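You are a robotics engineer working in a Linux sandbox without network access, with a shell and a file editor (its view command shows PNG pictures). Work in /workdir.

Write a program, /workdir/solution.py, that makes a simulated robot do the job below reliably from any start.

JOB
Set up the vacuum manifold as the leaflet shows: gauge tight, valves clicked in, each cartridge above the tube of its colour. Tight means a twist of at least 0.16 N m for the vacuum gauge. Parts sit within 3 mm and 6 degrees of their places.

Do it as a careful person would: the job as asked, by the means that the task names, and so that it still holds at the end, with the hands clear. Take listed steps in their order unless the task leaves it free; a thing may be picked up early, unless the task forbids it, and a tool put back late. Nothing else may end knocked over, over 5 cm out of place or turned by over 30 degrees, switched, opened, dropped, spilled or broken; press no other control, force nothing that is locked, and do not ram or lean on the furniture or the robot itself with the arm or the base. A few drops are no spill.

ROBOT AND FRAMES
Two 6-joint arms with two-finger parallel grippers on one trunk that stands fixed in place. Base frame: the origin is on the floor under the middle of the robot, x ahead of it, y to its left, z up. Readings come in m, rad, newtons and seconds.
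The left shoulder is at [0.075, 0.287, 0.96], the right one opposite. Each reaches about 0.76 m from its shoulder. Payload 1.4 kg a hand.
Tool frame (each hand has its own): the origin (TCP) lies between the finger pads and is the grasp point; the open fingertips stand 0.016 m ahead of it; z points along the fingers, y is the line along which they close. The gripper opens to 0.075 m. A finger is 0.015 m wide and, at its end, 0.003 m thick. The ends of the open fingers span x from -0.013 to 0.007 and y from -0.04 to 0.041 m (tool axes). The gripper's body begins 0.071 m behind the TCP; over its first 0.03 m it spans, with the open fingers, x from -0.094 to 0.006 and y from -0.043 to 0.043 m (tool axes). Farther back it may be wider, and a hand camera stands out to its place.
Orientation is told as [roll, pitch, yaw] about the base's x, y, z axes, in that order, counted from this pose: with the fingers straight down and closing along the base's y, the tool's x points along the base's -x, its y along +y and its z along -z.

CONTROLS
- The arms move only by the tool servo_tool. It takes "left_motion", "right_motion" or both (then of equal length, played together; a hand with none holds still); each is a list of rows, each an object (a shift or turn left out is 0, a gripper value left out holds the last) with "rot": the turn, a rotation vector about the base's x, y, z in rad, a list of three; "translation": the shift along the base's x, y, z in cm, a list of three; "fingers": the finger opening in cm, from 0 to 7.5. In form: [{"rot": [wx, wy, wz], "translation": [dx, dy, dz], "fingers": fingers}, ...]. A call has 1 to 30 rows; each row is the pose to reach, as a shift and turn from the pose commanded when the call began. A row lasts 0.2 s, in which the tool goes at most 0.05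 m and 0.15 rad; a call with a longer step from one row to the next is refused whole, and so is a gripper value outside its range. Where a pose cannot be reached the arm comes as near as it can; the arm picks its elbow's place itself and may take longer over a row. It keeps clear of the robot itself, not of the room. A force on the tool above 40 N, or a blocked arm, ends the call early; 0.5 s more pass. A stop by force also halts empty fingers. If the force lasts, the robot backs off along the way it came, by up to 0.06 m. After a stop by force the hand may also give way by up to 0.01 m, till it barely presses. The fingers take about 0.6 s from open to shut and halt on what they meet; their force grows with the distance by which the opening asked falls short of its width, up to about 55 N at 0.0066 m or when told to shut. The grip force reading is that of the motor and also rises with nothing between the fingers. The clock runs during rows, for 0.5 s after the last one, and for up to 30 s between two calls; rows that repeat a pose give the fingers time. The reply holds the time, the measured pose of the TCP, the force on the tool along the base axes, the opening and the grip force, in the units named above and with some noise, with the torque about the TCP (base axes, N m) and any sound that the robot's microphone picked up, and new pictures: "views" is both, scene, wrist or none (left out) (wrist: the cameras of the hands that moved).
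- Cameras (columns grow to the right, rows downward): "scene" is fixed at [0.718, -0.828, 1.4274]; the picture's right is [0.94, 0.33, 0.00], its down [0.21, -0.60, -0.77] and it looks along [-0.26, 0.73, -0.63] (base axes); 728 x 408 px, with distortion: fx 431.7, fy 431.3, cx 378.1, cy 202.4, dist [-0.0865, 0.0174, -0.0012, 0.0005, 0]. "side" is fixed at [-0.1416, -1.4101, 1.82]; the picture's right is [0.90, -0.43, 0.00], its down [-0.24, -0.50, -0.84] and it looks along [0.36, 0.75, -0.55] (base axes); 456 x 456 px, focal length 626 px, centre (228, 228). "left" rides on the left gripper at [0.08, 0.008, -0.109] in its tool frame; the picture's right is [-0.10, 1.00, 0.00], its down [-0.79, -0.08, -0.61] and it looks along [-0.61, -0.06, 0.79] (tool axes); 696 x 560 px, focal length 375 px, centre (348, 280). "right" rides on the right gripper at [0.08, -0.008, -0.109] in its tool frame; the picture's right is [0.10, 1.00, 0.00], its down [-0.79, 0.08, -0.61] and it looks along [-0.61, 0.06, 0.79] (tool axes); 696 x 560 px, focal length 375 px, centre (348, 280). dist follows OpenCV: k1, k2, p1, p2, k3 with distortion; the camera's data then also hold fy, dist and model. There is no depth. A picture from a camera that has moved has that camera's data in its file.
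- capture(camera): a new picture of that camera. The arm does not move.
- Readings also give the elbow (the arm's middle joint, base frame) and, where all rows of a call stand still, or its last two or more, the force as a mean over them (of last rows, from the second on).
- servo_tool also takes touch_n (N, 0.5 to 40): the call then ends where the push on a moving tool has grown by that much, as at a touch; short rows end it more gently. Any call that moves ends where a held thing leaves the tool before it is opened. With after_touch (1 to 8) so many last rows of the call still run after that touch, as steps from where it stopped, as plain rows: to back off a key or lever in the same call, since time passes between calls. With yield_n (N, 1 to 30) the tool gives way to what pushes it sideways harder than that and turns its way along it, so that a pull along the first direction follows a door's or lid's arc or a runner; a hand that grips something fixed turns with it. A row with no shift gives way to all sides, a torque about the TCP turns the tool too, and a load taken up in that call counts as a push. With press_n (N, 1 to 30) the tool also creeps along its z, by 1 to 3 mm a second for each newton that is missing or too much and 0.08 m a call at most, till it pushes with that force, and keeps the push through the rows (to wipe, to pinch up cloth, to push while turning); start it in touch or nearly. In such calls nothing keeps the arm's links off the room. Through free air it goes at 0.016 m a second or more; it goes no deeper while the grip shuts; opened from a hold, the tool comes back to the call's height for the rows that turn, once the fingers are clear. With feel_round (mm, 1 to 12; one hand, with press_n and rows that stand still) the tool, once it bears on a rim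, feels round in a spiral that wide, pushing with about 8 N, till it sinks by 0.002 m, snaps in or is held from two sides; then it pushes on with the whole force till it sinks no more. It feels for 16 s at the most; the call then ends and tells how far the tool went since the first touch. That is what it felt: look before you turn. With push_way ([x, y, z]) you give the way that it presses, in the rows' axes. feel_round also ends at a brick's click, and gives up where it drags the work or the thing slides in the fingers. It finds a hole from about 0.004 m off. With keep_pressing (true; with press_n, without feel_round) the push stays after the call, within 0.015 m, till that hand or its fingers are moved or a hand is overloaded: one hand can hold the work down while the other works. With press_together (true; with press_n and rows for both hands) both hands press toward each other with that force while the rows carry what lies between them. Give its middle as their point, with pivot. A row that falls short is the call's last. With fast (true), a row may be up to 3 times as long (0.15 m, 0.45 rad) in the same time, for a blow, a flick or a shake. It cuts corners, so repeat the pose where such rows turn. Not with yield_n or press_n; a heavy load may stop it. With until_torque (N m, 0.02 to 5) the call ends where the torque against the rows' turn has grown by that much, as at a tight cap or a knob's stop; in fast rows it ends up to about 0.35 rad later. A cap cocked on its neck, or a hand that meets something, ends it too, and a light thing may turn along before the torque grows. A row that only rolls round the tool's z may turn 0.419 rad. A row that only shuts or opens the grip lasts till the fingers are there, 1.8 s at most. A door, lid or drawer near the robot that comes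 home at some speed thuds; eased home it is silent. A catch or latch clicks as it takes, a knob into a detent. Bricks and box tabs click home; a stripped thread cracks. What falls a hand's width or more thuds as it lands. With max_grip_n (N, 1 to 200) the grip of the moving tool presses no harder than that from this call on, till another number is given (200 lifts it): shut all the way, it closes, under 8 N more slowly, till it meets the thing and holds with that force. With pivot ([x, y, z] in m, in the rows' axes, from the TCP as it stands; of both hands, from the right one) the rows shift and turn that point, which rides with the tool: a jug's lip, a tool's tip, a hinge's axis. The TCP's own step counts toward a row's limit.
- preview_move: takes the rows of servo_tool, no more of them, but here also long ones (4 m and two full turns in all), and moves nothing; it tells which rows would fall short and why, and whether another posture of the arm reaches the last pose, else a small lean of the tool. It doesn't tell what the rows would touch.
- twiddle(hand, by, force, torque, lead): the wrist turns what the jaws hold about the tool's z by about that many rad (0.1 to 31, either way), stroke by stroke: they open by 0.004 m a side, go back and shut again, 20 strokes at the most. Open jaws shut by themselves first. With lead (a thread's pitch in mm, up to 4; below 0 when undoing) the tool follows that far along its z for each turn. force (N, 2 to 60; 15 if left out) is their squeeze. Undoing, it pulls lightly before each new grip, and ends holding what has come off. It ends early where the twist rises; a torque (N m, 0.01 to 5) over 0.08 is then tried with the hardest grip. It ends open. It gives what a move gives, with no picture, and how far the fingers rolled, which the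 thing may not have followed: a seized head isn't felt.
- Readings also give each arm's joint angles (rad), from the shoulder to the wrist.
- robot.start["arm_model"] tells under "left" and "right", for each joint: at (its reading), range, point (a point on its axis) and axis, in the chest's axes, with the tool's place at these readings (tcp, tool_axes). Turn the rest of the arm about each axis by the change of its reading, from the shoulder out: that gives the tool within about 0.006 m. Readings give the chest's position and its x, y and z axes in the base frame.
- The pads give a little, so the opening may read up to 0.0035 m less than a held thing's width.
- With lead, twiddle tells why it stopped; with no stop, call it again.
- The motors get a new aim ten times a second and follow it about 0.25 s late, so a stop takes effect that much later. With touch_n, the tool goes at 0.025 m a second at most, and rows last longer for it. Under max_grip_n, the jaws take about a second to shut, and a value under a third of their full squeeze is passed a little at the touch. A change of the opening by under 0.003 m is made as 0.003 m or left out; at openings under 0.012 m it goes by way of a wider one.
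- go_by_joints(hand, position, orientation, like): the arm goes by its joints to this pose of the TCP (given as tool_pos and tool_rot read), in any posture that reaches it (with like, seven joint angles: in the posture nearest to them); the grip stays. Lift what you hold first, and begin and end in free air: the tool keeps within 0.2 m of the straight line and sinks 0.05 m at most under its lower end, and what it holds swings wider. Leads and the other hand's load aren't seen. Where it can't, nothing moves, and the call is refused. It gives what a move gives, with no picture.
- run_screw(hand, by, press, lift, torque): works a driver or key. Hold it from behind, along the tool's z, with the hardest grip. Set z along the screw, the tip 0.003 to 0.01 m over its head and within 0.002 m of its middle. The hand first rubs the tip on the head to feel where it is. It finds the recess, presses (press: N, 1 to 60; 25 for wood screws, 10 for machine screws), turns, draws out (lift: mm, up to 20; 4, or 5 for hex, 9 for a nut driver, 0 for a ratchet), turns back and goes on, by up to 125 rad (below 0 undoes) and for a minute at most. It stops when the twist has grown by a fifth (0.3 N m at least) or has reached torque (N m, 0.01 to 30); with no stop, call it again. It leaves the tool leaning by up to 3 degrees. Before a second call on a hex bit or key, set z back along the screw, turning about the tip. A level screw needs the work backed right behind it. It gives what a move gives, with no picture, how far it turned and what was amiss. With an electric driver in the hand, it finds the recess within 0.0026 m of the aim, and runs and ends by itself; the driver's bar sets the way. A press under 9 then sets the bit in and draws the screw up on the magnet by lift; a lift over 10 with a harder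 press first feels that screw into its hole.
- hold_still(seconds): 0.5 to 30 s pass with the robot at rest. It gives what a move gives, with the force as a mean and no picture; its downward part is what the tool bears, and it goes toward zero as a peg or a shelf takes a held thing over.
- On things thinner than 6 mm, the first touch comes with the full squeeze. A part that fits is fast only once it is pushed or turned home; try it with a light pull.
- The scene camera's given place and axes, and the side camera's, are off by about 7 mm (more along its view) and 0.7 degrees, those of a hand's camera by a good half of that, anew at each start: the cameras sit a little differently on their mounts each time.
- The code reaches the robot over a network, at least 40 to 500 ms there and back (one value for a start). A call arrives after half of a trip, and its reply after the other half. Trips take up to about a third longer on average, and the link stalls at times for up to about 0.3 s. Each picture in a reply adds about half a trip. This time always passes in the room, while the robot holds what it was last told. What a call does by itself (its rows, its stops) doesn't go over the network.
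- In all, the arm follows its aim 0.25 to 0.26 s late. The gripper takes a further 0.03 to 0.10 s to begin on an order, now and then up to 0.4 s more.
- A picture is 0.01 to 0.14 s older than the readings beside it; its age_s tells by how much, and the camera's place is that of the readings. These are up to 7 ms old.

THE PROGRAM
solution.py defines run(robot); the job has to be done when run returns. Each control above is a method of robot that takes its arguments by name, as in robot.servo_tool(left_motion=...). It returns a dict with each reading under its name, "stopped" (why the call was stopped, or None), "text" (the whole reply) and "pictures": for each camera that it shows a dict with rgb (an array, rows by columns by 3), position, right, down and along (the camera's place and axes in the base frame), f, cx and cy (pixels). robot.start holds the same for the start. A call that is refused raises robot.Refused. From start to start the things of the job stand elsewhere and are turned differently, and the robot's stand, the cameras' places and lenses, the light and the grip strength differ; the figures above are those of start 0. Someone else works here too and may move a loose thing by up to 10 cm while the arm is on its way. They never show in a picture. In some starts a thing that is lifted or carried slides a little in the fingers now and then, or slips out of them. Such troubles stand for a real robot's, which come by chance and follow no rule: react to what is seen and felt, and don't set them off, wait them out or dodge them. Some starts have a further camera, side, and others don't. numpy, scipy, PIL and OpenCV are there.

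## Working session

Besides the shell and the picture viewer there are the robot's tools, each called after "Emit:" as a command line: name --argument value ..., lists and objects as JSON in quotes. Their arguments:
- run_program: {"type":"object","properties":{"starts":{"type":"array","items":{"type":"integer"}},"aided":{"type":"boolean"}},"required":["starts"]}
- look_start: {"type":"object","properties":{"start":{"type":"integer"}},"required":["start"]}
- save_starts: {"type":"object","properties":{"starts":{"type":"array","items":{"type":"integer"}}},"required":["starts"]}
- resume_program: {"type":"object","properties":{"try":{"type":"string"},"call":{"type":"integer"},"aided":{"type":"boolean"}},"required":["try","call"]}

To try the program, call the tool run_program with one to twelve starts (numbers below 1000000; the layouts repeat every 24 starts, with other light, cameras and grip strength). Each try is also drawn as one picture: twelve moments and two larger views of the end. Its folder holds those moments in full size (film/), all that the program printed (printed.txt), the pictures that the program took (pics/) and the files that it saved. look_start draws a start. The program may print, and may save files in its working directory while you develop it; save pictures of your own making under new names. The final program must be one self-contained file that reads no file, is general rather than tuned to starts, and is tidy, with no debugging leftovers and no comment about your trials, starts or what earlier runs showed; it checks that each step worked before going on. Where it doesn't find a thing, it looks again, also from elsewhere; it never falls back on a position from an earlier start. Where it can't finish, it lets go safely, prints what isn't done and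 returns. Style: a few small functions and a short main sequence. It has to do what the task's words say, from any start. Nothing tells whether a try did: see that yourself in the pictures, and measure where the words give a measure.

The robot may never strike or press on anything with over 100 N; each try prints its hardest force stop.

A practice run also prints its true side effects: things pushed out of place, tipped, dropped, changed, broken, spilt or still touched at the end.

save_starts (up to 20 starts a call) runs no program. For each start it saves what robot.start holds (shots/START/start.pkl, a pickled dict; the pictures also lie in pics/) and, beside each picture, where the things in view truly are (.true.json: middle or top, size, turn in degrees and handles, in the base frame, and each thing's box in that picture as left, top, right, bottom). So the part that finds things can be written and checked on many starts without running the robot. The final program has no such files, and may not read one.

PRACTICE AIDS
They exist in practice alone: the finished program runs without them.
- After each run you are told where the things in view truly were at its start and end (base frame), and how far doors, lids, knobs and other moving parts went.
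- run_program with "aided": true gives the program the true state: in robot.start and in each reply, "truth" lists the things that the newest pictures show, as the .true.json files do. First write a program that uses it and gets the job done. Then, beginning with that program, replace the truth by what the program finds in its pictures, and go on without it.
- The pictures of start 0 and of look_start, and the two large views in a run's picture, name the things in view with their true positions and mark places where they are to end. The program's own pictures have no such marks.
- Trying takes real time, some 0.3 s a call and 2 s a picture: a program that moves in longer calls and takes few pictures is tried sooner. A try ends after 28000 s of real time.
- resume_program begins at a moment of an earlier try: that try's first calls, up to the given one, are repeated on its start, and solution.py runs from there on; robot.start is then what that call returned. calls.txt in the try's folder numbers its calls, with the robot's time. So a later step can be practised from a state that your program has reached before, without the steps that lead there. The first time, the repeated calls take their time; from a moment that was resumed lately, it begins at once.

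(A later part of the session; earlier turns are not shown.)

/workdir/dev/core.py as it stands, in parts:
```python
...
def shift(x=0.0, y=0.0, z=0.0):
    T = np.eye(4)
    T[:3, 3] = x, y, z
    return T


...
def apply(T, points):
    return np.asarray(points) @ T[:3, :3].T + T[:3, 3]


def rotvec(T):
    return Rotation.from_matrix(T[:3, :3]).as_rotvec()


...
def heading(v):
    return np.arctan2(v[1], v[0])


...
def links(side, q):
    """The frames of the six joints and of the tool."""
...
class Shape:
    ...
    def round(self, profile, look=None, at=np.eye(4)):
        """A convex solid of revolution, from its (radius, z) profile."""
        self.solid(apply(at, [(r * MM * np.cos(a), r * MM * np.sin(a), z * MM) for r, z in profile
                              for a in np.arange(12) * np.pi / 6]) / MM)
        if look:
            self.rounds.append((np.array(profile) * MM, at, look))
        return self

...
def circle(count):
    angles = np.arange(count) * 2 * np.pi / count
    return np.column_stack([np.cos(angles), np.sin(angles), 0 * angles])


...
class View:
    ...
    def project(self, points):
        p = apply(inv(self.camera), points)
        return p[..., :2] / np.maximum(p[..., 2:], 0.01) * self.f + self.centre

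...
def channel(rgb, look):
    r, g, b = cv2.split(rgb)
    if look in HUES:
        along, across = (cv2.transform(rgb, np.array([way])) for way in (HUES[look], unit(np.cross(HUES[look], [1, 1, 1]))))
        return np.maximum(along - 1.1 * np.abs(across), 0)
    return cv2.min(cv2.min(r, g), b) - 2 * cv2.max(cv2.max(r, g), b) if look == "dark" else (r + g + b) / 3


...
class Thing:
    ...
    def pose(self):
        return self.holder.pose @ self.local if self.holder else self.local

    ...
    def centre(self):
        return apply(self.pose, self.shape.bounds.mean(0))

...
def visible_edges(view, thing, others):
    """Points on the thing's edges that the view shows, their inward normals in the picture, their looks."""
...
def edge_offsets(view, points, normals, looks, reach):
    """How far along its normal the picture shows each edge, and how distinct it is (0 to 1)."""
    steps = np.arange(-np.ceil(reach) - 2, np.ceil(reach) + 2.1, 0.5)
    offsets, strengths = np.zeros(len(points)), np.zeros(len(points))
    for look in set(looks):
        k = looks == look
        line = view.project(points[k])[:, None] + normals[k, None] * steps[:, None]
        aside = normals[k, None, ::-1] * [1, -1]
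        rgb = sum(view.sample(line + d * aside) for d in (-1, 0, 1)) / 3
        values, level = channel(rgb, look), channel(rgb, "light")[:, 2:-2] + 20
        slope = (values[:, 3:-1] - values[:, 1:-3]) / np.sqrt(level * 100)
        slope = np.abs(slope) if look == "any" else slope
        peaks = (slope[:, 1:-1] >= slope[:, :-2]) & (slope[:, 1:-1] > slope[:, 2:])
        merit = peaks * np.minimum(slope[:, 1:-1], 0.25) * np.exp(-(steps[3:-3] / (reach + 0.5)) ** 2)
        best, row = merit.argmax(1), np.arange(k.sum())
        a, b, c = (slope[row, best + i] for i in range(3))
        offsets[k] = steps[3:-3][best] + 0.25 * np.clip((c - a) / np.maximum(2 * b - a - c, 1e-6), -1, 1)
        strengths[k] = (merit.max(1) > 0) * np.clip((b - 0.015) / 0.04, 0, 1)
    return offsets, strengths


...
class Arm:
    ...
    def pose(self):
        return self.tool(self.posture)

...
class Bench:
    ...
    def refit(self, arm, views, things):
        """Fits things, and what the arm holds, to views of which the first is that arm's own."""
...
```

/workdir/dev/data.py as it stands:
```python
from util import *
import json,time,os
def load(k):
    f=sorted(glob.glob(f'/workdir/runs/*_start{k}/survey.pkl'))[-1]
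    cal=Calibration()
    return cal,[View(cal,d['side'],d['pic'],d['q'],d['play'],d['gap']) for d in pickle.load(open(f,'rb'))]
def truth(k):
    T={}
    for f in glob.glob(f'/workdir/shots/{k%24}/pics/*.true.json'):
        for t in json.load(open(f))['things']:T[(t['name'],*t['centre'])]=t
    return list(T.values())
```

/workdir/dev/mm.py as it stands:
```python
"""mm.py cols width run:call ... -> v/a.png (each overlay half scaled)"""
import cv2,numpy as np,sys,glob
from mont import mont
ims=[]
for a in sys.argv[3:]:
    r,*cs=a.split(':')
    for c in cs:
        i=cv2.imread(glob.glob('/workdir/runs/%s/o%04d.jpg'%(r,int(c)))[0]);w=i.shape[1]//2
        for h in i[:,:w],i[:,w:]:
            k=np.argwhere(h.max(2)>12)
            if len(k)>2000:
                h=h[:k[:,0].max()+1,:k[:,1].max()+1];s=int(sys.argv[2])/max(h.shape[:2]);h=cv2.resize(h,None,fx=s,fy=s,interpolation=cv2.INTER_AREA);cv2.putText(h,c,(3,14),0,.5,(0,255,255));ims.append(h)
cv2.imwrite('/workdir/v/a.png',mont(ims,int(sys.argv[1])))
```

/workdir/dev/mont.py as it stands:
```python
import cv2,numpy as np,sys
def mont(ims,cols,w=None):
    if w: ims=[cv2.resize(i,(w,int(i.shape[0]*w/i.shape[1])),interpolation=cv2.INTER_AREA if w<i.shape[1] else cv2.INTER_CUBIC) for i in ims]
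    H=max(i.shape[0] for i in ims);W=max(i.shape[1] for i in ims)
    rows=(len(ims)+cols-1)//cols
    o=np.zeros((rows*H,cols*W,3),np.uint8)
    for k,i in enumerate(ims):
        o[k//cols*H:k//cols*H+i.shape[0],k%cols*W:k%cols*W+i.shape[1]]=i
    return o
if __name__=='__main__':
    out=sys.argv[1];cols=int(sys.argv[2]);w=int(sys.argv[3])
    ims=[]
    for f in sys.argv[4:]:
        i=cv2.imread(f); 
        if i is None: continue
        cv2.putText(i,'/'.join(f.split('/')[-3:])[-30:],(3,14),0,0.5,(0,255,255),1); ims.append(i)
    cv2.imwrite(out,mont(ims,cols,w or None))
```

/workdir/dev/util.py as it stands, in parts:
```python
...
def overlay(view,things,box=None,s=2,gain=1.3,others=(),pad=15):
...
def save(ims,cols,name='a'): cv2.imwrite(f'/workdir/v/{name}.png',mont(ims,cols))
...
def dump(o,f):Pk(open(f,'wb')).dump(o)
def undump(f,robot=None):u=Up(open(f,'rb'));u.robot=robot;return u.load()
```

```bash
cd /workdir/dev; cat > t.py <<'E'
from data import *
Q,bad,oth,F=pickle.load(open('selfc.pkl','rb'))
S={k:s.skin for k,s in LINKS.items()};fi=np.vstack([apply(shift(y=s*OPEN/2),FINGERS[s].skin) for s in(1,-1)])
W=np.concatenate([np.full(len(S[k]),k) for k in S]+[np.full(len(fi),7)])
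def pts(f):return np.vstack([apply(f[k],S[k]) for k in S]+[apply(f[6],fi)])
def d1(p):return np.maximum(np.maximum(p[:,0]-.11,-.332-p[:,1]),p[:,2]-.977)
def d2(p):return np.maximum(p[:,0]-.161,p[:,2]-.858)
for q in [0.115,-0.09,2.86,-0.17,1.5,-0.118],[0.072,-0.188,2.777,-0.073,1.506,-0.113],[0.0038,-0.0844,2.721,0.0702,1.4984,-0.1098],[-0.5579,-0.0631,2.75,-0.2985,1.3574,-0.3559]:
    p=pts(links('right',q));print([(d(p).min().round(3),W[d(p).argmin()],p[d(p).argmin()]) for d in(d1,d2)])
R=[]
for f in F:
    p=pts(f);R.append([d1(p).min(),d2(p).min(),np.maximum(np.maximum(p[:,0]-.11,-.332-p[:,1]),p[:,2]-1.0).min()])
R=np.array(R);pickle.dump(R,open('selfr.pkl','wb'))
ims=[]
for x,y in (R[:,0].clip(-.05,.08),R[:,1].clip(-.05,.08)),(R[:,2].clip(-.05,.08),R[:,1].clip(-.05,.08)),(R[:,2].clip(-.05,.08),Q[:,2]):
    im=np.full((400,400,3),255,np.uint8);u=((x-x.min())/np.ptp(x)*399).astype(int);v=(399-(y-y.min())/np.ptp(y)*399).astype(int)
    for m,c in (~bad,(0,160,0)),(bad,(0,0,255)),(oth,(255,0,0)):
        for p in zip(u[m].tolist(),v[m].tolist()):cv2.circle(im,p,1,c,-1)
    ims.append(im)
save(ims,3)
for m in(0,.005,.01,.02):
    k=(R[:,2]>m)&(R[:,1]>m);print(m,(bad&k).sum(),(oth&k).sum(),(~k&~bad).sum())
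print(Q[bad&(R[:,2]>.005)&(R[:,1]>.005)].round(2))
E
OMP_NUM_THREADS=1 python3 t.py
```

```text
[(np.float64(0.021), np.int64(2), array([ 0.1306, -0.2496,  0.991 ])), (np.float64(-0.023), np.int64(6), array([ 0.1376, -0.2744,  0.8333]))]
[(np.float64(0.037), np.int64(2), array([ 0.1475, -0.2516,  1.0056])), (np.float64(-0.001), np.int64(6), array([ 0.1574, -0.2768,  0.8567]))]
[(np.float64(0.033), np.int64(6), array([ 0.1429, -0.2827,  0.8653])), (np.float64(-0.001), np.int64(6), array([ 0.1596, -0.2803,  0.8561]))]
[(np.float64(0.033), np.int64(2), array([ 0.1429, -0.3598,  0.999 ])), (np.float64(0.003), np.int64(6), array([ 0.1641, -0.445 ,  0.842 ]))]
0 27 5 565
0.005 10 4 793
0.01 4 0 1046
0.02 0 0 1585
[[-0.48  0.17  2.38  1.3   1.19  0.13]
 [-0.44 -0.39  2.47  1.21  1.27  0.49]
 [-1.17 -0.57  2.52  1.21  1.4   1.68]
 [ 0.4  -0.35  2.37  1.18  1.6   0.04]
 [-0.83 -0.51  2.43  1.15  0.78 -0.04]
 [ 0.58 -0.1   2.53  1.29  2.64  0.14]
 [ 0.66 -0.1   2.52  1.25  2.61  0.07]
 [ 0.37 -0.49  2.45  1.26  1.97 -0.37]
 [-1.07 -0.42  2.49  1.36  0.49 -0.03]
 [-0.07 -0.29  2.46  1.27  1.23 -1.44]]
```

```bash
cd /workdir; for s in 1 4 7; do grep -h "line up" runs/031_start$s/log.txt | sed 's/^\[\([0-9]*\) [^]]*\]/\1/' | awk -v s=$s '{print s,$0}' | cut -c1-130 | awk '($1==1 && $2>340) || ($1==4 && $2>480)'; done | sed 's/\([0-9]\.[0-9]\)[0-9]*\([] ]\)/\1\2/4g'; ls runs/031_start1/o06*.jpg runs/031_start4/o05*.jpg | tr '\n' ' '
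```

```text
1 351 line up 0.79 (0.8) [1.1 2 -1.2] [0.0 -0.5 0.1] vs plan [1.8 0.7 -0.8]
1 599 line up 0.68 (0.65) [-4.3 -1.9 -0.8] [0 4.5 -0.1] vs plan [0.3 -0.7 0.7]
1 603 line up 0.7 (0.72) [2 -0.2 0.1] [0.3 -4 -0.1] vs plan [0.3 -1.1 0.2]
1 625 line up 0.66 (0.8) [2.9 -2.4 -0.9] [0.2 -6.2 0.5] vs plan [-0.2 -1.7 0.9]
1 629 line up 0.73 (0.8) [-3.4 -1.8 -1.8] [-1.6 3.5 0.4] vs plan [-0.1 -2.7 2.9]
1 632 line up 0.77 (0.79) [-0.28 -0.906 -0.9] [-0.8 0.3 -0.1] vs plan [-0.3 -3 3.2]
1 719 line up 0.92 (0.65) [-1 -1.3 0.3] [-1 2.2 0.6] vs plan [-1 1.8 -0.7]
1 759 line up 0.73 (0.81) [0.1 1.7 -0.4] [0.4 0.1 -0.3] vs plan [-0.0 0.9 0.4]
1 785 line up 0.96 (0.63) [0.7 1 -1] [-0.1 -2.1 0.2] vs plan [-1.3 0.2 0.4]
1 832 line up 0.44 (0.84 0.92) [-3.3 1 -0.9] [-0.4 -0.4 0.5] vs plan [2.1 -0.3 0.1]
1 837 line up 0.42 (0.85 0.92) [-0.555 0.5 -0.7] [-0.2 0.5 0.4] vs plan [2.2 -0.4 -0.1]
1 911 line up 0.46 (0.8 0.95) [4.6 1.3 -0.4] [-0.2 -1.4 0.7] vs plan [-4.5 0 -0.9]
1 914 line up 0.45 (0.87 0.95) [0.941 -0.0 0.0] [-0.2 0.0 0.1] vs plan [-4.6 -0.2 -1.1]
1 944 line up 0.57 (0.77 0.98) [-5.5 -1.3 -3.3] [-0.1 2.7 -0.1] vs plan [0.2 -1.9 2.6]
1 947 line up 0.53 (0.55 0.9) [1.6 4.5 -1.1] [1.2 0.5 -0.1] vs plan [-0.4 -2.4 3]
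1 952 line up 0.52 (0.78 1) [-1.8 -1.3 0.4] [-0.0 -0.4 0.0] vs plan [0.1 -2 3.2]
1 976 line up 0.44 (0.73 0.67) [-4.5 0.6 -1.8] [0.1 2.4 -0.1] vs plan [3.4 0.1 -0]
1 979 line up 0.39 (0.74 1) [0.1 1.3 0.7] [-0.5 -0.9 0.1] vs plan [4.7 -0.5 -0.3]
1 1031 line up 0.51 (0.69 0.94) [-1.4 1.9 -0.1] [-0.6 -0.3 0.3] vs plan [1.8 1.6 0.1]
4 532 line up 0.98 (0.75) [-0.697 -0.429 -0.3] [0.1 -1.3 -0] vs plan [0.7 0.7 0.2]
4 553 line up 0.97 (0.73) [-0.8 0.7 -1.3] [0.0 0.9 -0.0] vs plan [-0.2 0.1 -0.1]
4 573 line up 0.97 (0.75) [-0.681 -0.44 -0.4] [-0.2 0.9 0.0] vs plan [-0.0 0.0 -0.2]
4 621 line up 0.78 (0.84) [-2.5 1.3 -0.2] [0.3 5.5 0.3] vs plan [0.3 0.2 -0.5]
4 659 line up 0.77 (0.82) [-0.841 0.894 -0.0] [0.3 0.5 0.0] vs plan [-0.3 -0.1 -0.5]
4 696 line up 1 (0.77) [0.841 -0.891 0.76] [-0.2 0.1 0.0] vs plan [0.2 -0.7 -0.0]
4 736 line up 0.65 (0.79) [-2.1 1.8 -0.1] [0.7 -0.5 -0.0] vs plan [-1.3 1.5 1.1]
runs/031_start1/o0603.jpg runs/031_start1/o0625.jpg runs/031_start1/o0629.jpg runs/031_start1/o0632.jpg runs/031_start1/o0640.jpg runs/031_start1/o0642.jpg runs/031_start1/o0652.jpg runs/031_start1/o0654.jpg runs/031_start4/o0522.jpg runs/031_start4/o0527.jpg runs/031_start4/o0532.jpg runs/031_start4/o0553.jpg runs/031_start4/o0573.jpg runs/031_start4/o0593.jpg runs/031_start4/o0596.jpg 
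```

```bash
cd /workdir; python3 dev/mm.py 6 300 031_start1:603:632:785:914:952:979 031_start4:532:553:573
```

```text
(no output)
```

View /workdir/v/a.png

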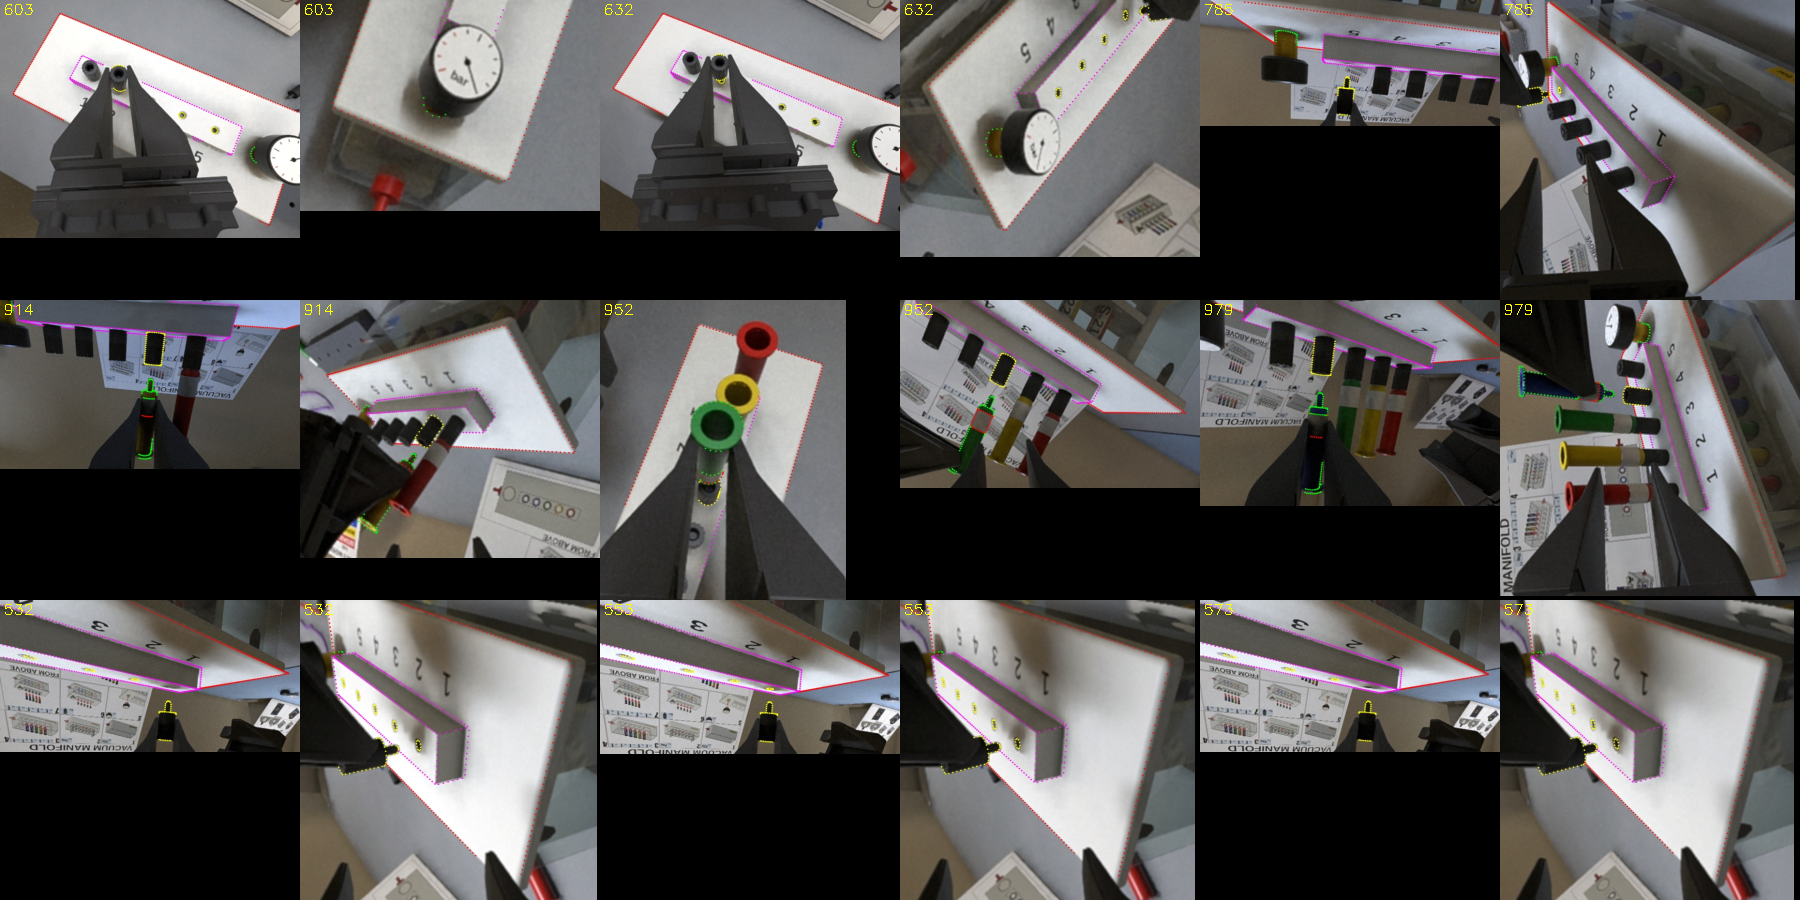

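```bash
cd /workdir; grep -E "^\[(52[5-9]|5[3-9][0-9]) " runs/031_start4/log.txt | sed 's/^\[\([0-9]*\) [^]]*\]/\1/' | cut -c1-110 | sed 's/\([0-9]\.[0-9]\)[0-9]*\([] ]\)/\1\2/2g' | grep -v True; cd dev; cat > t.py <<'E'
from data import *
ims=[]
for n in 532,573:
    b,arm,views,things,tr=undump('/workdir/runs/031_start4/fit%04d.pkl'%n)
    core.log=lambda *a,**k:0
    b.refit(arm,views,things);p=arm.held
    print([(t['name'],t['centre'],t['tilt']) for t in tr if t['name'] in('flow valve','manifold cover') and t['centre'][2]>.8], p.centre, things[0].centre,things[0].pose[2,3],np.degrees(rotvec(things[0].pose)),[v.residue for v in views])
    for v in views:
        c=v.project(p.pose[:3,3]-.004*UP).astype(int);ims.append(overlay(v,[p,*things],(c[0]-45,c[1]-45,c[0]+45,c[1]+45),s=450,others=b.things))
save(ims,4)
E
OMP_NUM_THREADS=1 python3 t.py
```

```text
525 grip 13.3 [0.4 -0.4 1.3]
527 in hand 13.3 0.9 72 [-0.4 0.1 1.3] [-0 1 -0.2]
532 line up 0.98 (0.75) [-0.6 -0.4 -0.3] [0.1 -1.3 -0] vs plan [0.7 0.7 0.2]
533   settle [-1.1 -0.8 -1.5]
534   settle [-0.498 0.3 -0.8]
535   lowered -0.001 False [3.2 3.6 9] [1.2 -0.9 -0]
538   lowered -0.001 False [3.6 5.1 9.2] [1.2 -1.1 0.1]
541   lowered -0.001 False [2.1 5.7 8.7] [1.2 -0.9 0.1]
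544   lowered -0.001 False [1.7 5.3 9.2] [1.6 -1 -0.1]
547   lowered -0.001 False [1.8 3.6 8.9] [1.3 -0.9 0.1]
553 line up 0.97 (0.73) [-0.8 0.7 -1.3] [0.0 0.9 -0.0] vs plan [-0.2 0.1 -0.1]
554   settle [-0.335 0.7 -0.4]
555   lowered -0.001 False [5.1 3.3 9.1] [1.4 -1 -0.2]
558   lowered -0.001 False [1.9 1.1 9.2] [0.2 -0.7 0.1]
561   lowered -0.001 False [3.4 -0.6 8.2] [0.2 -0.9 -0.5]
564   lowered -0.001 False [2.6 3.9 9.3] [1.6 -1 -0.2]
567   lowered -0.001 False [1.5 2.6 9] [1.2 -0.9 0.1]
573 line up 0.97 (0.75) [-0.6 -0.4 -0.4] [-0.2 0.9 0.0] vs plan [-0.0 0.0 -0.2]
574   settle [0.656 -0.3 0.1]
575   lowered -0.001 False [3.2 3.8 8.8] [1.3 -0.9 -0]
578   lowered -0.001 False [3.3 4.7 8.7] [1.4 -0.9 0.1]
581   lowered -0.001 False [5.3 3.4 8.8] [1.4 -1 -0.4]
584   lowered -0.001 False [2.9 2.5 8.8] [1.3 -0.9 -0.2]
587   lowered -0.001 False [3.1 -1.1 8] [0.7 -0.7 -0.1]
593 seated valve False 0.98 90 [1.5 1.2 0.9] [-0.0 0.1 -0]
593 CHECKPOINT mount valve
593 plan valve left 0.2 [0 0 24] 0.0 0.18
596 spot 1 44 [2 -2.6 0] [0.0 -0 -0.0]
598   settle [-0.3 1.6 0.6]
599   settle [-0.861 -0.8 0.1]
[('manifold cover', [0.438, 0.104, 0.848], 0), ('flow valve', [0.437, 0.165, 0.901], 1)] [0.4087 0.1664 0.9005] [0.4096 0.1073 0.8479] 0.8224441016284533 [  0.0266  -0.1038 -89.782 ] [array([-0.0021,  0.0003, -0.0004, -0.0019, -0.0011,  0.0042]), array([ 0.0027, -0.0014, -0.0001, -0.0008,  0.0032, -0.0014])]
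[('manifold cover', [0.438, 0.104, 0.848], 0), ('flow valve', [0.437, 0.165, 0.901], 1)] [0.4093 0.1673 0.9004] [0.4098 0.1077 0.848 ] 0.8224790381037477 [ -0.0171  -0.1466 -89.6638] [array([-0.0016,  0.0006, -0.0009, -0.0018, -0.0011,  0.0031]), array([ 0.0022, -0.0011, -0.0005, -0.0015,  0.0035, -0.0017])]
```

View /workdir/v/a.png

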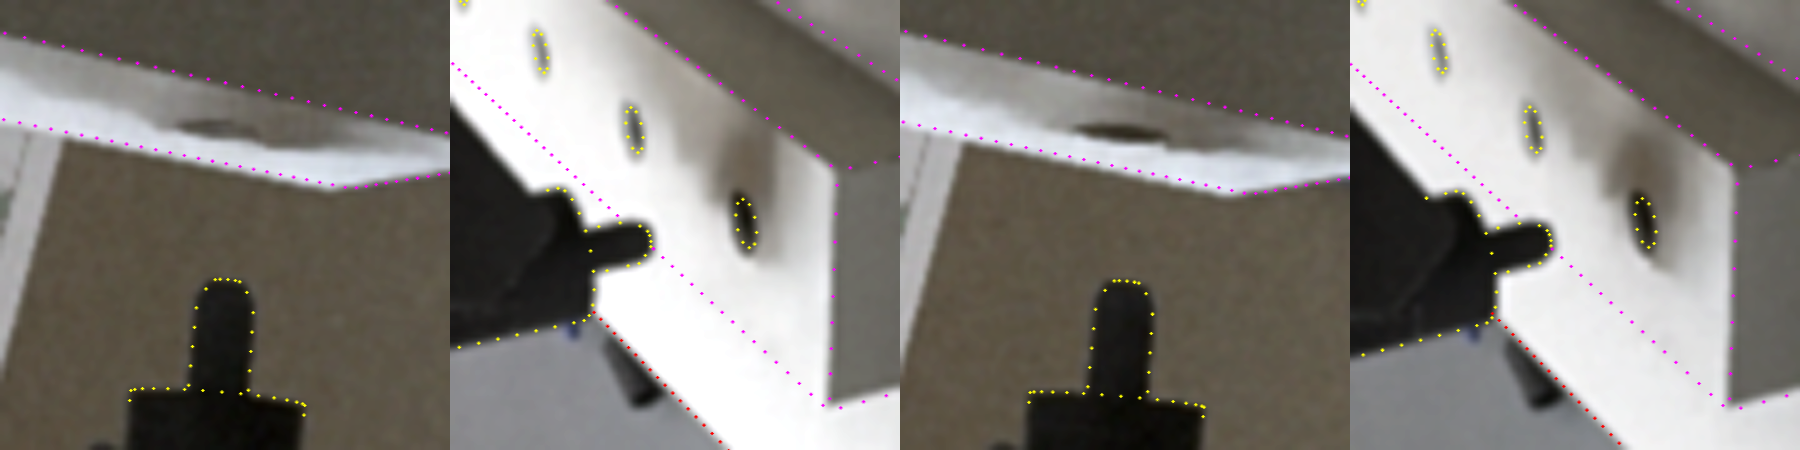

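```bash
cd /workdir; for s in 4 7; do grep -h -E "(seated|in hand|line up|plan).*|TROUBLE|stock" runs/031_start$s/log.txt | sed 's/^\[\([0-9]*\) [^]]*\]/\1/' | awk -v s=$s '{print s,$0}' | sed 's/\([0-9]\.[0-9]\)[0-9]*\([] ]\)/\1\2/3g' | cut -c1-110 | grep -A3 -E "plan (blue|purple|green) tube" | grep -v -e '--' | head -34; done
```

```text
4 200 plan green tube right 0.55 [0 0 68] 0.18 0.18
4 207 in hand 15 0.65 94 [-2.1 0.9 9.1] [-0.8 -3.9 0.6]
4 213 line up 0.6 (0.65) [-4.2 -1.1 5.8] [-0.7 3.5 0.1] vs plan [-0.1 -0.5 -5.8]
4 216 line up 0.63 (0.6) [-0.674 0.6 0.3] [-0.0 0.4 0.1] vs plan [-0.5 -0.9 -6.2]
4 224 plan blue tube right 0.58 [0 0 68] 0.18 0.18
4 233 in hand 15 0.68 107 [10.1 0.6 -1.4] [-0.3 5.7 0.2]
4 238 line up 0.42 (0.68) [1.1 -1.8 1] [-0.5 -4.3 -0.3] vs plan [5 0.5 -0.8]
4 246 seated blue tube True 0.18 99 [0.736 -0.0 0.0] [-0.1 -0.4 -0]
4 294 plan blue tube left 0.7 [0 0 68] 0.18 0.28
4 302 in hand 15 0.7 83 [-9.1 0.4 6.3] [-0.2 -7.7 0.1]
4 307 line up 0.48 (0.19) [-2.8 -2 -3.8] [-0.5 6.2 -0.5] vs plan [-0.1 2.9 -0.3]
4 307 TROUBLE Astray the rack isn't where it was @ line_up<insert<mount<assemble<persist
4 349 plan purple tube right 0.65 [0 0 68] 0.082 0.15
4 357 in hand 15.2 0.56 93 [-0.9 0.3 4.3] [-0.3 -0.6 0.2]
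4 363 line up 0.53 (0.7) [0.727 0.8 -0.8] [0.5 0.2 0.1] vs plan [-2.9 -0.3 2]
4 371 seated purple tube True 0.34 91 [0.428 0.0 0.2] [0.0 -0.2 -0]
7 212 plan green tube right 0.63 [0 0 68] 0.18 0.081
7 219 in hand 14.9 0.77 89 [0.2 -0.3 2.4] [0.1 -0.3 -0.0]
7 224 line up 0.65 (0.72) [0.6 1.4 0.6] [0.3 -1.1 0.2] vs plan [0.2 -0.2 0.2]
7 235 seated green tube True 0.37 108 [0.034 0.3 0.1] [0.4 0.4 -0]
7 235 plan blue tube right 0.49 [0 0 68] 0.18 0.085
7 242 in hand 15.2 0.65 99 [1.2 0.9 2.6] [-0.2 0.3 -0.1]
7 246 line up 0.5 (0.76) [2 0.9 0.1] [-0.4 -0.0 -0.0] vs plan [-1.1 -0.7 0.9]
7 256 seated blue tube True 0.28 90 [0.4 -0.1 1] [-0.8 -0.8 -0.0]
7 404 plan blue tube left 0.58 [0 0 68] 0.082 0.33
7 412 in hand 14.9 0.84 86 [-1.4 -0.9 3.4] [0.8 1.3 -0.5]
7 417 line up 0.61 (0.89) [0.3 1.6 -1.8] [0.7 -1.6 -0.1] vs plan [-0.2 -1.3 1.8]
7 425 seated blue tube True 0.34 82 [0.489 0.0 -0.8] [-0.2 -0.0 -0]
7 425 plan purple tube right 0.67 [0 0 68] 0.33 0.06
7 434 in hand 14.9 0.76 94 [2.5 0.8 5.3] [-0.4 -0.5 0.2]
7 440 line up 0.56 (0.8) [-1.6 -2.8 3] [-0.5 -1.7 -0.1] vs plan [3.8 0.3 -3.2]
7 444 line up 0.53 (0.79) [0.7 0.7 1.1] [0.1 -0.2 0.1] vs plan [4.4 0.2 -3.3]
```

```bash
cd /workdir; python3 dev/mm.py 6 280 031_start4:207:233:302:357:238:246:307 031_start7:256
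```

```text
(no output)
```

View /workdir/v/a.png

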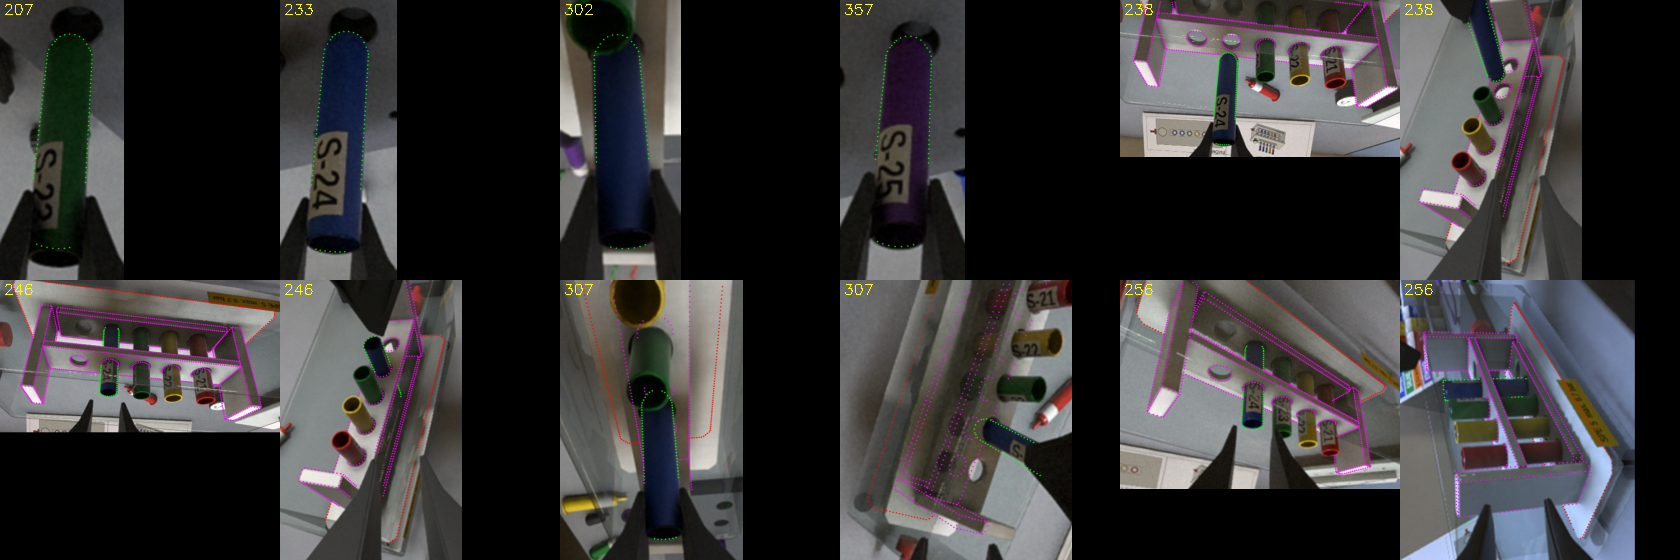

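```bash
cd /workdir/dev; cat > t.py <<'E'
from data import *
core.log=lambda *a,**k:0
ims=[]
for r,n in (4,246),(7,256),(4,238),(1,914):
    b,arm,views,things,tr=undump('/workdir/runs/031_start%d/fit%04d.pkl'%(r,n))
    b.refit(arm,views,things);p=arm.held or things[-1]
    if arm.held:p.holder=views[0]
    for v in views:
        P,N,L=visible_edges(v,p,b.things);o,s=edge_offsets(v,P,N,L,3);o2,s2=edge_offsets(v,P,N,np.array(['any']*len(P)),3)
        print(n,len(P),'strength',np.percentile(s,[20,50,80]).round(2),'off',np.percentile(o[s>.3],[10,30,50,70,90]).round(1) if (s>.3).any() else 0,'any',np.percentile(s2,[20,50,80]).round(2),np.percentile(o2[s2>.3],[10,30,50,70,90]).round(1))
        u=v.project(P);a=np.maximum(u.min(0)-10,0).astype(int);c=(u.max(0)+10).astype(int)
        im=overlay(v,[p],(*a,*c),s=300,others=b.things,gain=2);ch=channel(v.rgb[a[1]:c[1],a[0]:c[0]].astype(np.float32),p.shape.name.split()[0])
        ims+=[im,cv2.cvtColor(cv2.resize((ch*6).clip(0,255).astype(np.uint8),im.shape[1::-1]),cv2.COLOR_GRAY2BGR)]
save(ims,8)
E
OMP_NUM_THREADS=1 python3 t.py
```

```text
246 67 strength [0.   0.16 0.43] off [-0.5  0.1  0.4  1.4  3.2] any [1. 1. 1.] [-2.  -1.4 -0.6  1.3  2. ]
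246 33 strength [0.   0.06 0.7 ] off [-0.4  0.   0.4  0.9  1.3] any [0.75 1.   1.  ] [-0.9  0.2  0.4  0.7  1. ]
256 61 strength [0.   0.27 0.67] off [-0.7 -0.1  0.4  0.5  2. ] any [1. 1. 1.] [-1.1  0.5  0.8  1.   2.5]
256 33 strength [0.33 0.86 1.  ] off [-0.9 -0.3  0.2  1.3  2. ] any [1. 1. 1.] [-0.9  0.   0.7  1.2  1.4]
238 103 strength [0.03 0.26 0.72] off [-1.1 -0.3 -0.   0.4  1.1] any [1. 1. 1.] [-1.9 -1.4 -0.9  0.5  1.6]
238 52 strength [0.57 0.9  1.  ] off [-0.8  0.1  0.6  0.9  2.1] any [1. 1. 1.] [-1.7 -0.9 -0.3  1.2  2.8]
914 200 strength [0.21 1.   1.  ] off [-1.4 -0.6 -0.2  0.4  1.2] any [1. 1. 1.] [-1.9 -0.7 -0.3  0.1  0.9]
914 47 strength [1. 1. 1.] off [-1.1 -0.3  0.2  0.6  1. ] any [1. 1. 1.] [-0.6 -0.1  0.5  0.9  1.8]
```

View /workdir/v/a.png

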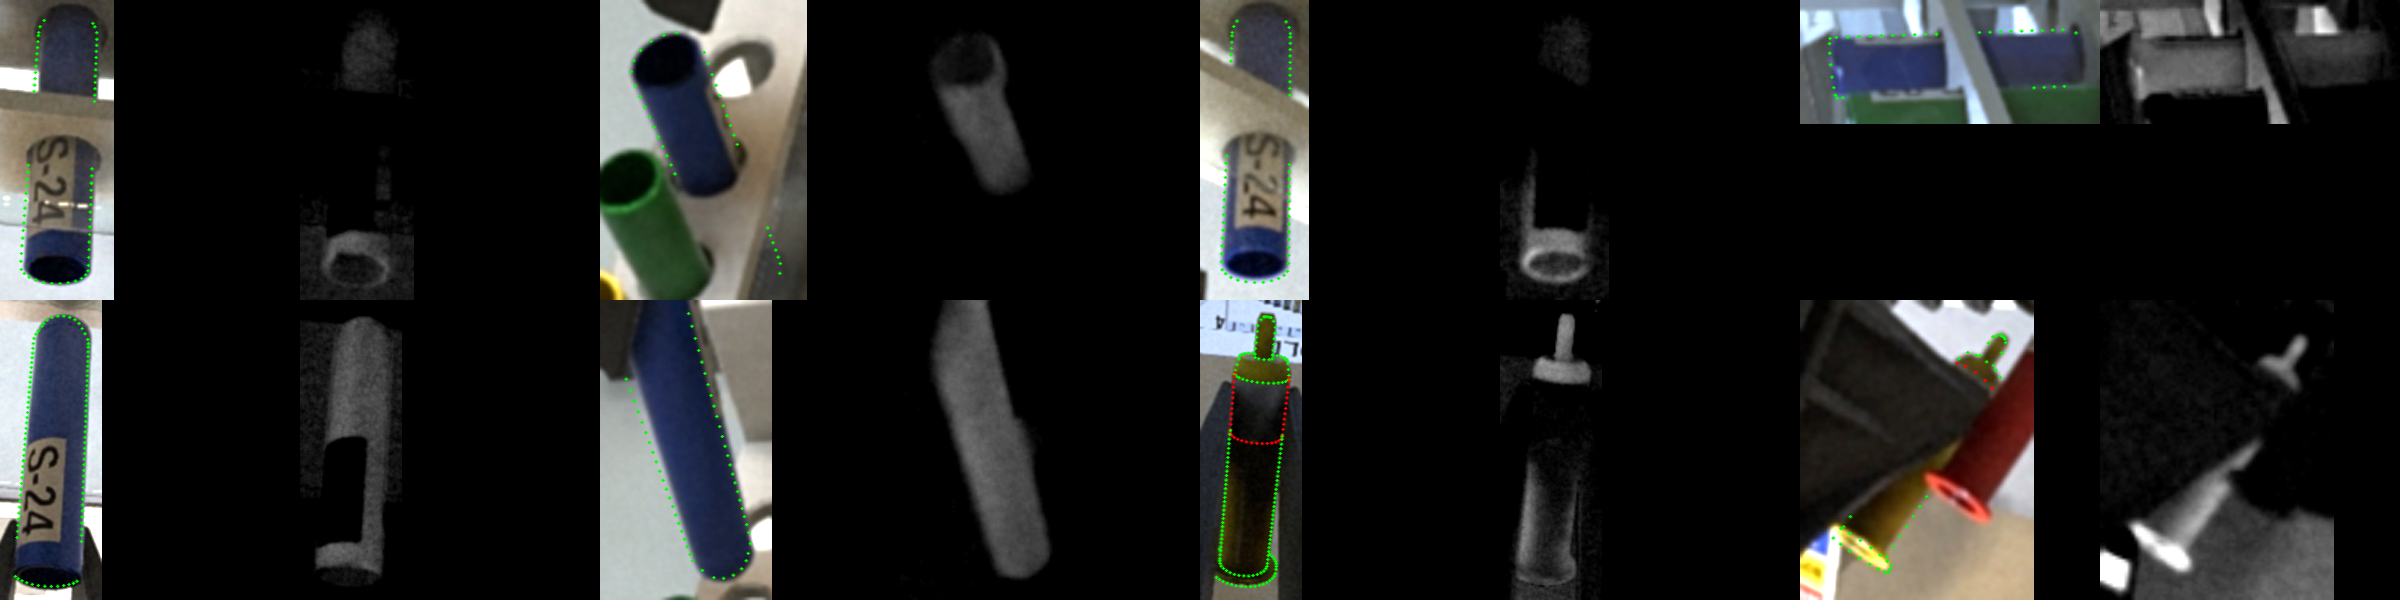

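```bash
cd /workdir/dev; cat > t.py <<'E'
from data import *
for k in range(24):
    cal,B=undump(f'x{k}.pkl');t=[t for t in B if t.shape is TANK][0]
    far=sorted([(round(p.centre[0],2),round(p.centre[1],2),p.shape.name.split()[-1][:4]) for p in B if p.shape in SLIM and p.centre[0]>t.pose[0,3] and abs(p.centre[1]-t.pose[1,3])<.17])
    print(k,t.pose[:2,3].round(3),round(np.degrees(heading(t.pose[:3,0]))),' '.join('%s(%.2f,%.2f)'%(n,x,y) for x,y,n in far))
E
OMP_NUM_THREADS=1 python3 t.py; ls *.txt *.log 2>/dev/null
```

```text
0 [0.51  0.006] -89 
1 [0.452 0.006] -89 
2 [0.451 0.08 ] -93 valv(0.52,-0.05) cart(0.58,0.02)
3 [0.503 0.058] -89 valv(0.61,0.00) valv(0.62,-0.06)
4 [0.483 0.103] -90 cart(0.56,0.15)
5 [ 0.554 -0.   ] -90 cart(0.64,0.09) valv(0.69,-0.12)
6 [0.506 0.145] -90 
7 [0.545 0.098] -90 
8 [0.505 0.058] -89 cart(0.58,-0.04) cart(0.59,0.09) valv(0.62,-0.11)
9 [ 0.44  -0.006] -90 
10 [0.508 0.086] -92 valv(0.64,0.07)
11 [ 0.499 -0.048] -89 cart(0.60,-0.04) cart(0.62,-0.09)
12 [0.497 0.009] -89 cart(0.59,-0.03)
13 [0.443 0.1  ] -90 cart(0.60,-0.01) cart(0.62,0.08)
14 [ 0.489 -0.049] -90 cart(0.60,-0.11)
15 [0.448 0.091] -92 cart(0.52,0.05) cart(0.59,-0.00)
16 [ 0.459 -0.042] -88 
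17 [0.489 0.021] -88 valv(0.62,-0.15)
18 [0.445 0.029] -93 cart(0.57,-0.13)
19 [0.494 0.086] -91 cart(0.59,-0.01) valv(0.63,-0.08)
20 [ 0.494 -0.019] -92 cart(0.58,-0.14) cart(0.62,-0.06)
21 [0.56  0.053] -90 cart(0.65,-0.03) valv(0.66,-0.10) valv(0.69,-0.06)
22 [0.545 0.003] -89 valv(0.64,0.01) cart(0.65,0.08)
23 [0.489 0.053] -90 cart(0.59,0.11) cart(0.60,-0.05)
fake.log
geo9.log
h0.txt
h1.txt
```

```bash
cd /workdir; python3 - <<'E'
import cv2,numpy as np
a=cv2.imread('runs/031_start7/film.png')[600:];b=cv2.imread('runs/031_start1/film.png')[600:]
cv2.imwrite('v/a.png',np.vstack([a,b]))
E
tail -12 runs/031_start7/log.txt | cut -c1-200
```

```text
[847 2347s 3302s 370s] stock 23 missing ()
[847 2347s 3305s 372s] TROUBLE Astray no hand gets at the tank @ push_back<persist
[891 2480s 3449s 391s] found purple tube 0.42 [0.573 -0.508 0.749] 0.04 [-2.3 1.2 3.6]
[891 2480s 3451s 394s] stock 21 missing ()
[891 2480s 3453s 396s] TROUBLE Astray no hand gets at the tank @ push_back<persist
[935 2612s 3602s 417s] stock 21 missing ()
[935 2612s 3605s 419s] TROUBLE Astray no hand gets at the tank @ push_back<persist
[983 2751s 3738s 441s] stock 23 missing ()
[983 2751s 3740s 444s] TROUBLE Astray no hand gets at the tank @ push_back<persist
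[1028 2886s 3870s 466s] stock 21 missing ()
[1028 2886s 3873s 468s] TROUBLE Astray no hand gets at the tank @ push_back<persist
[1029 2913s 3886s 468s] END (cover gauge purple tube red cartridge yellow cartridge green cartridge blue cartridge purple cartridge valve valve valve valve valve)
```

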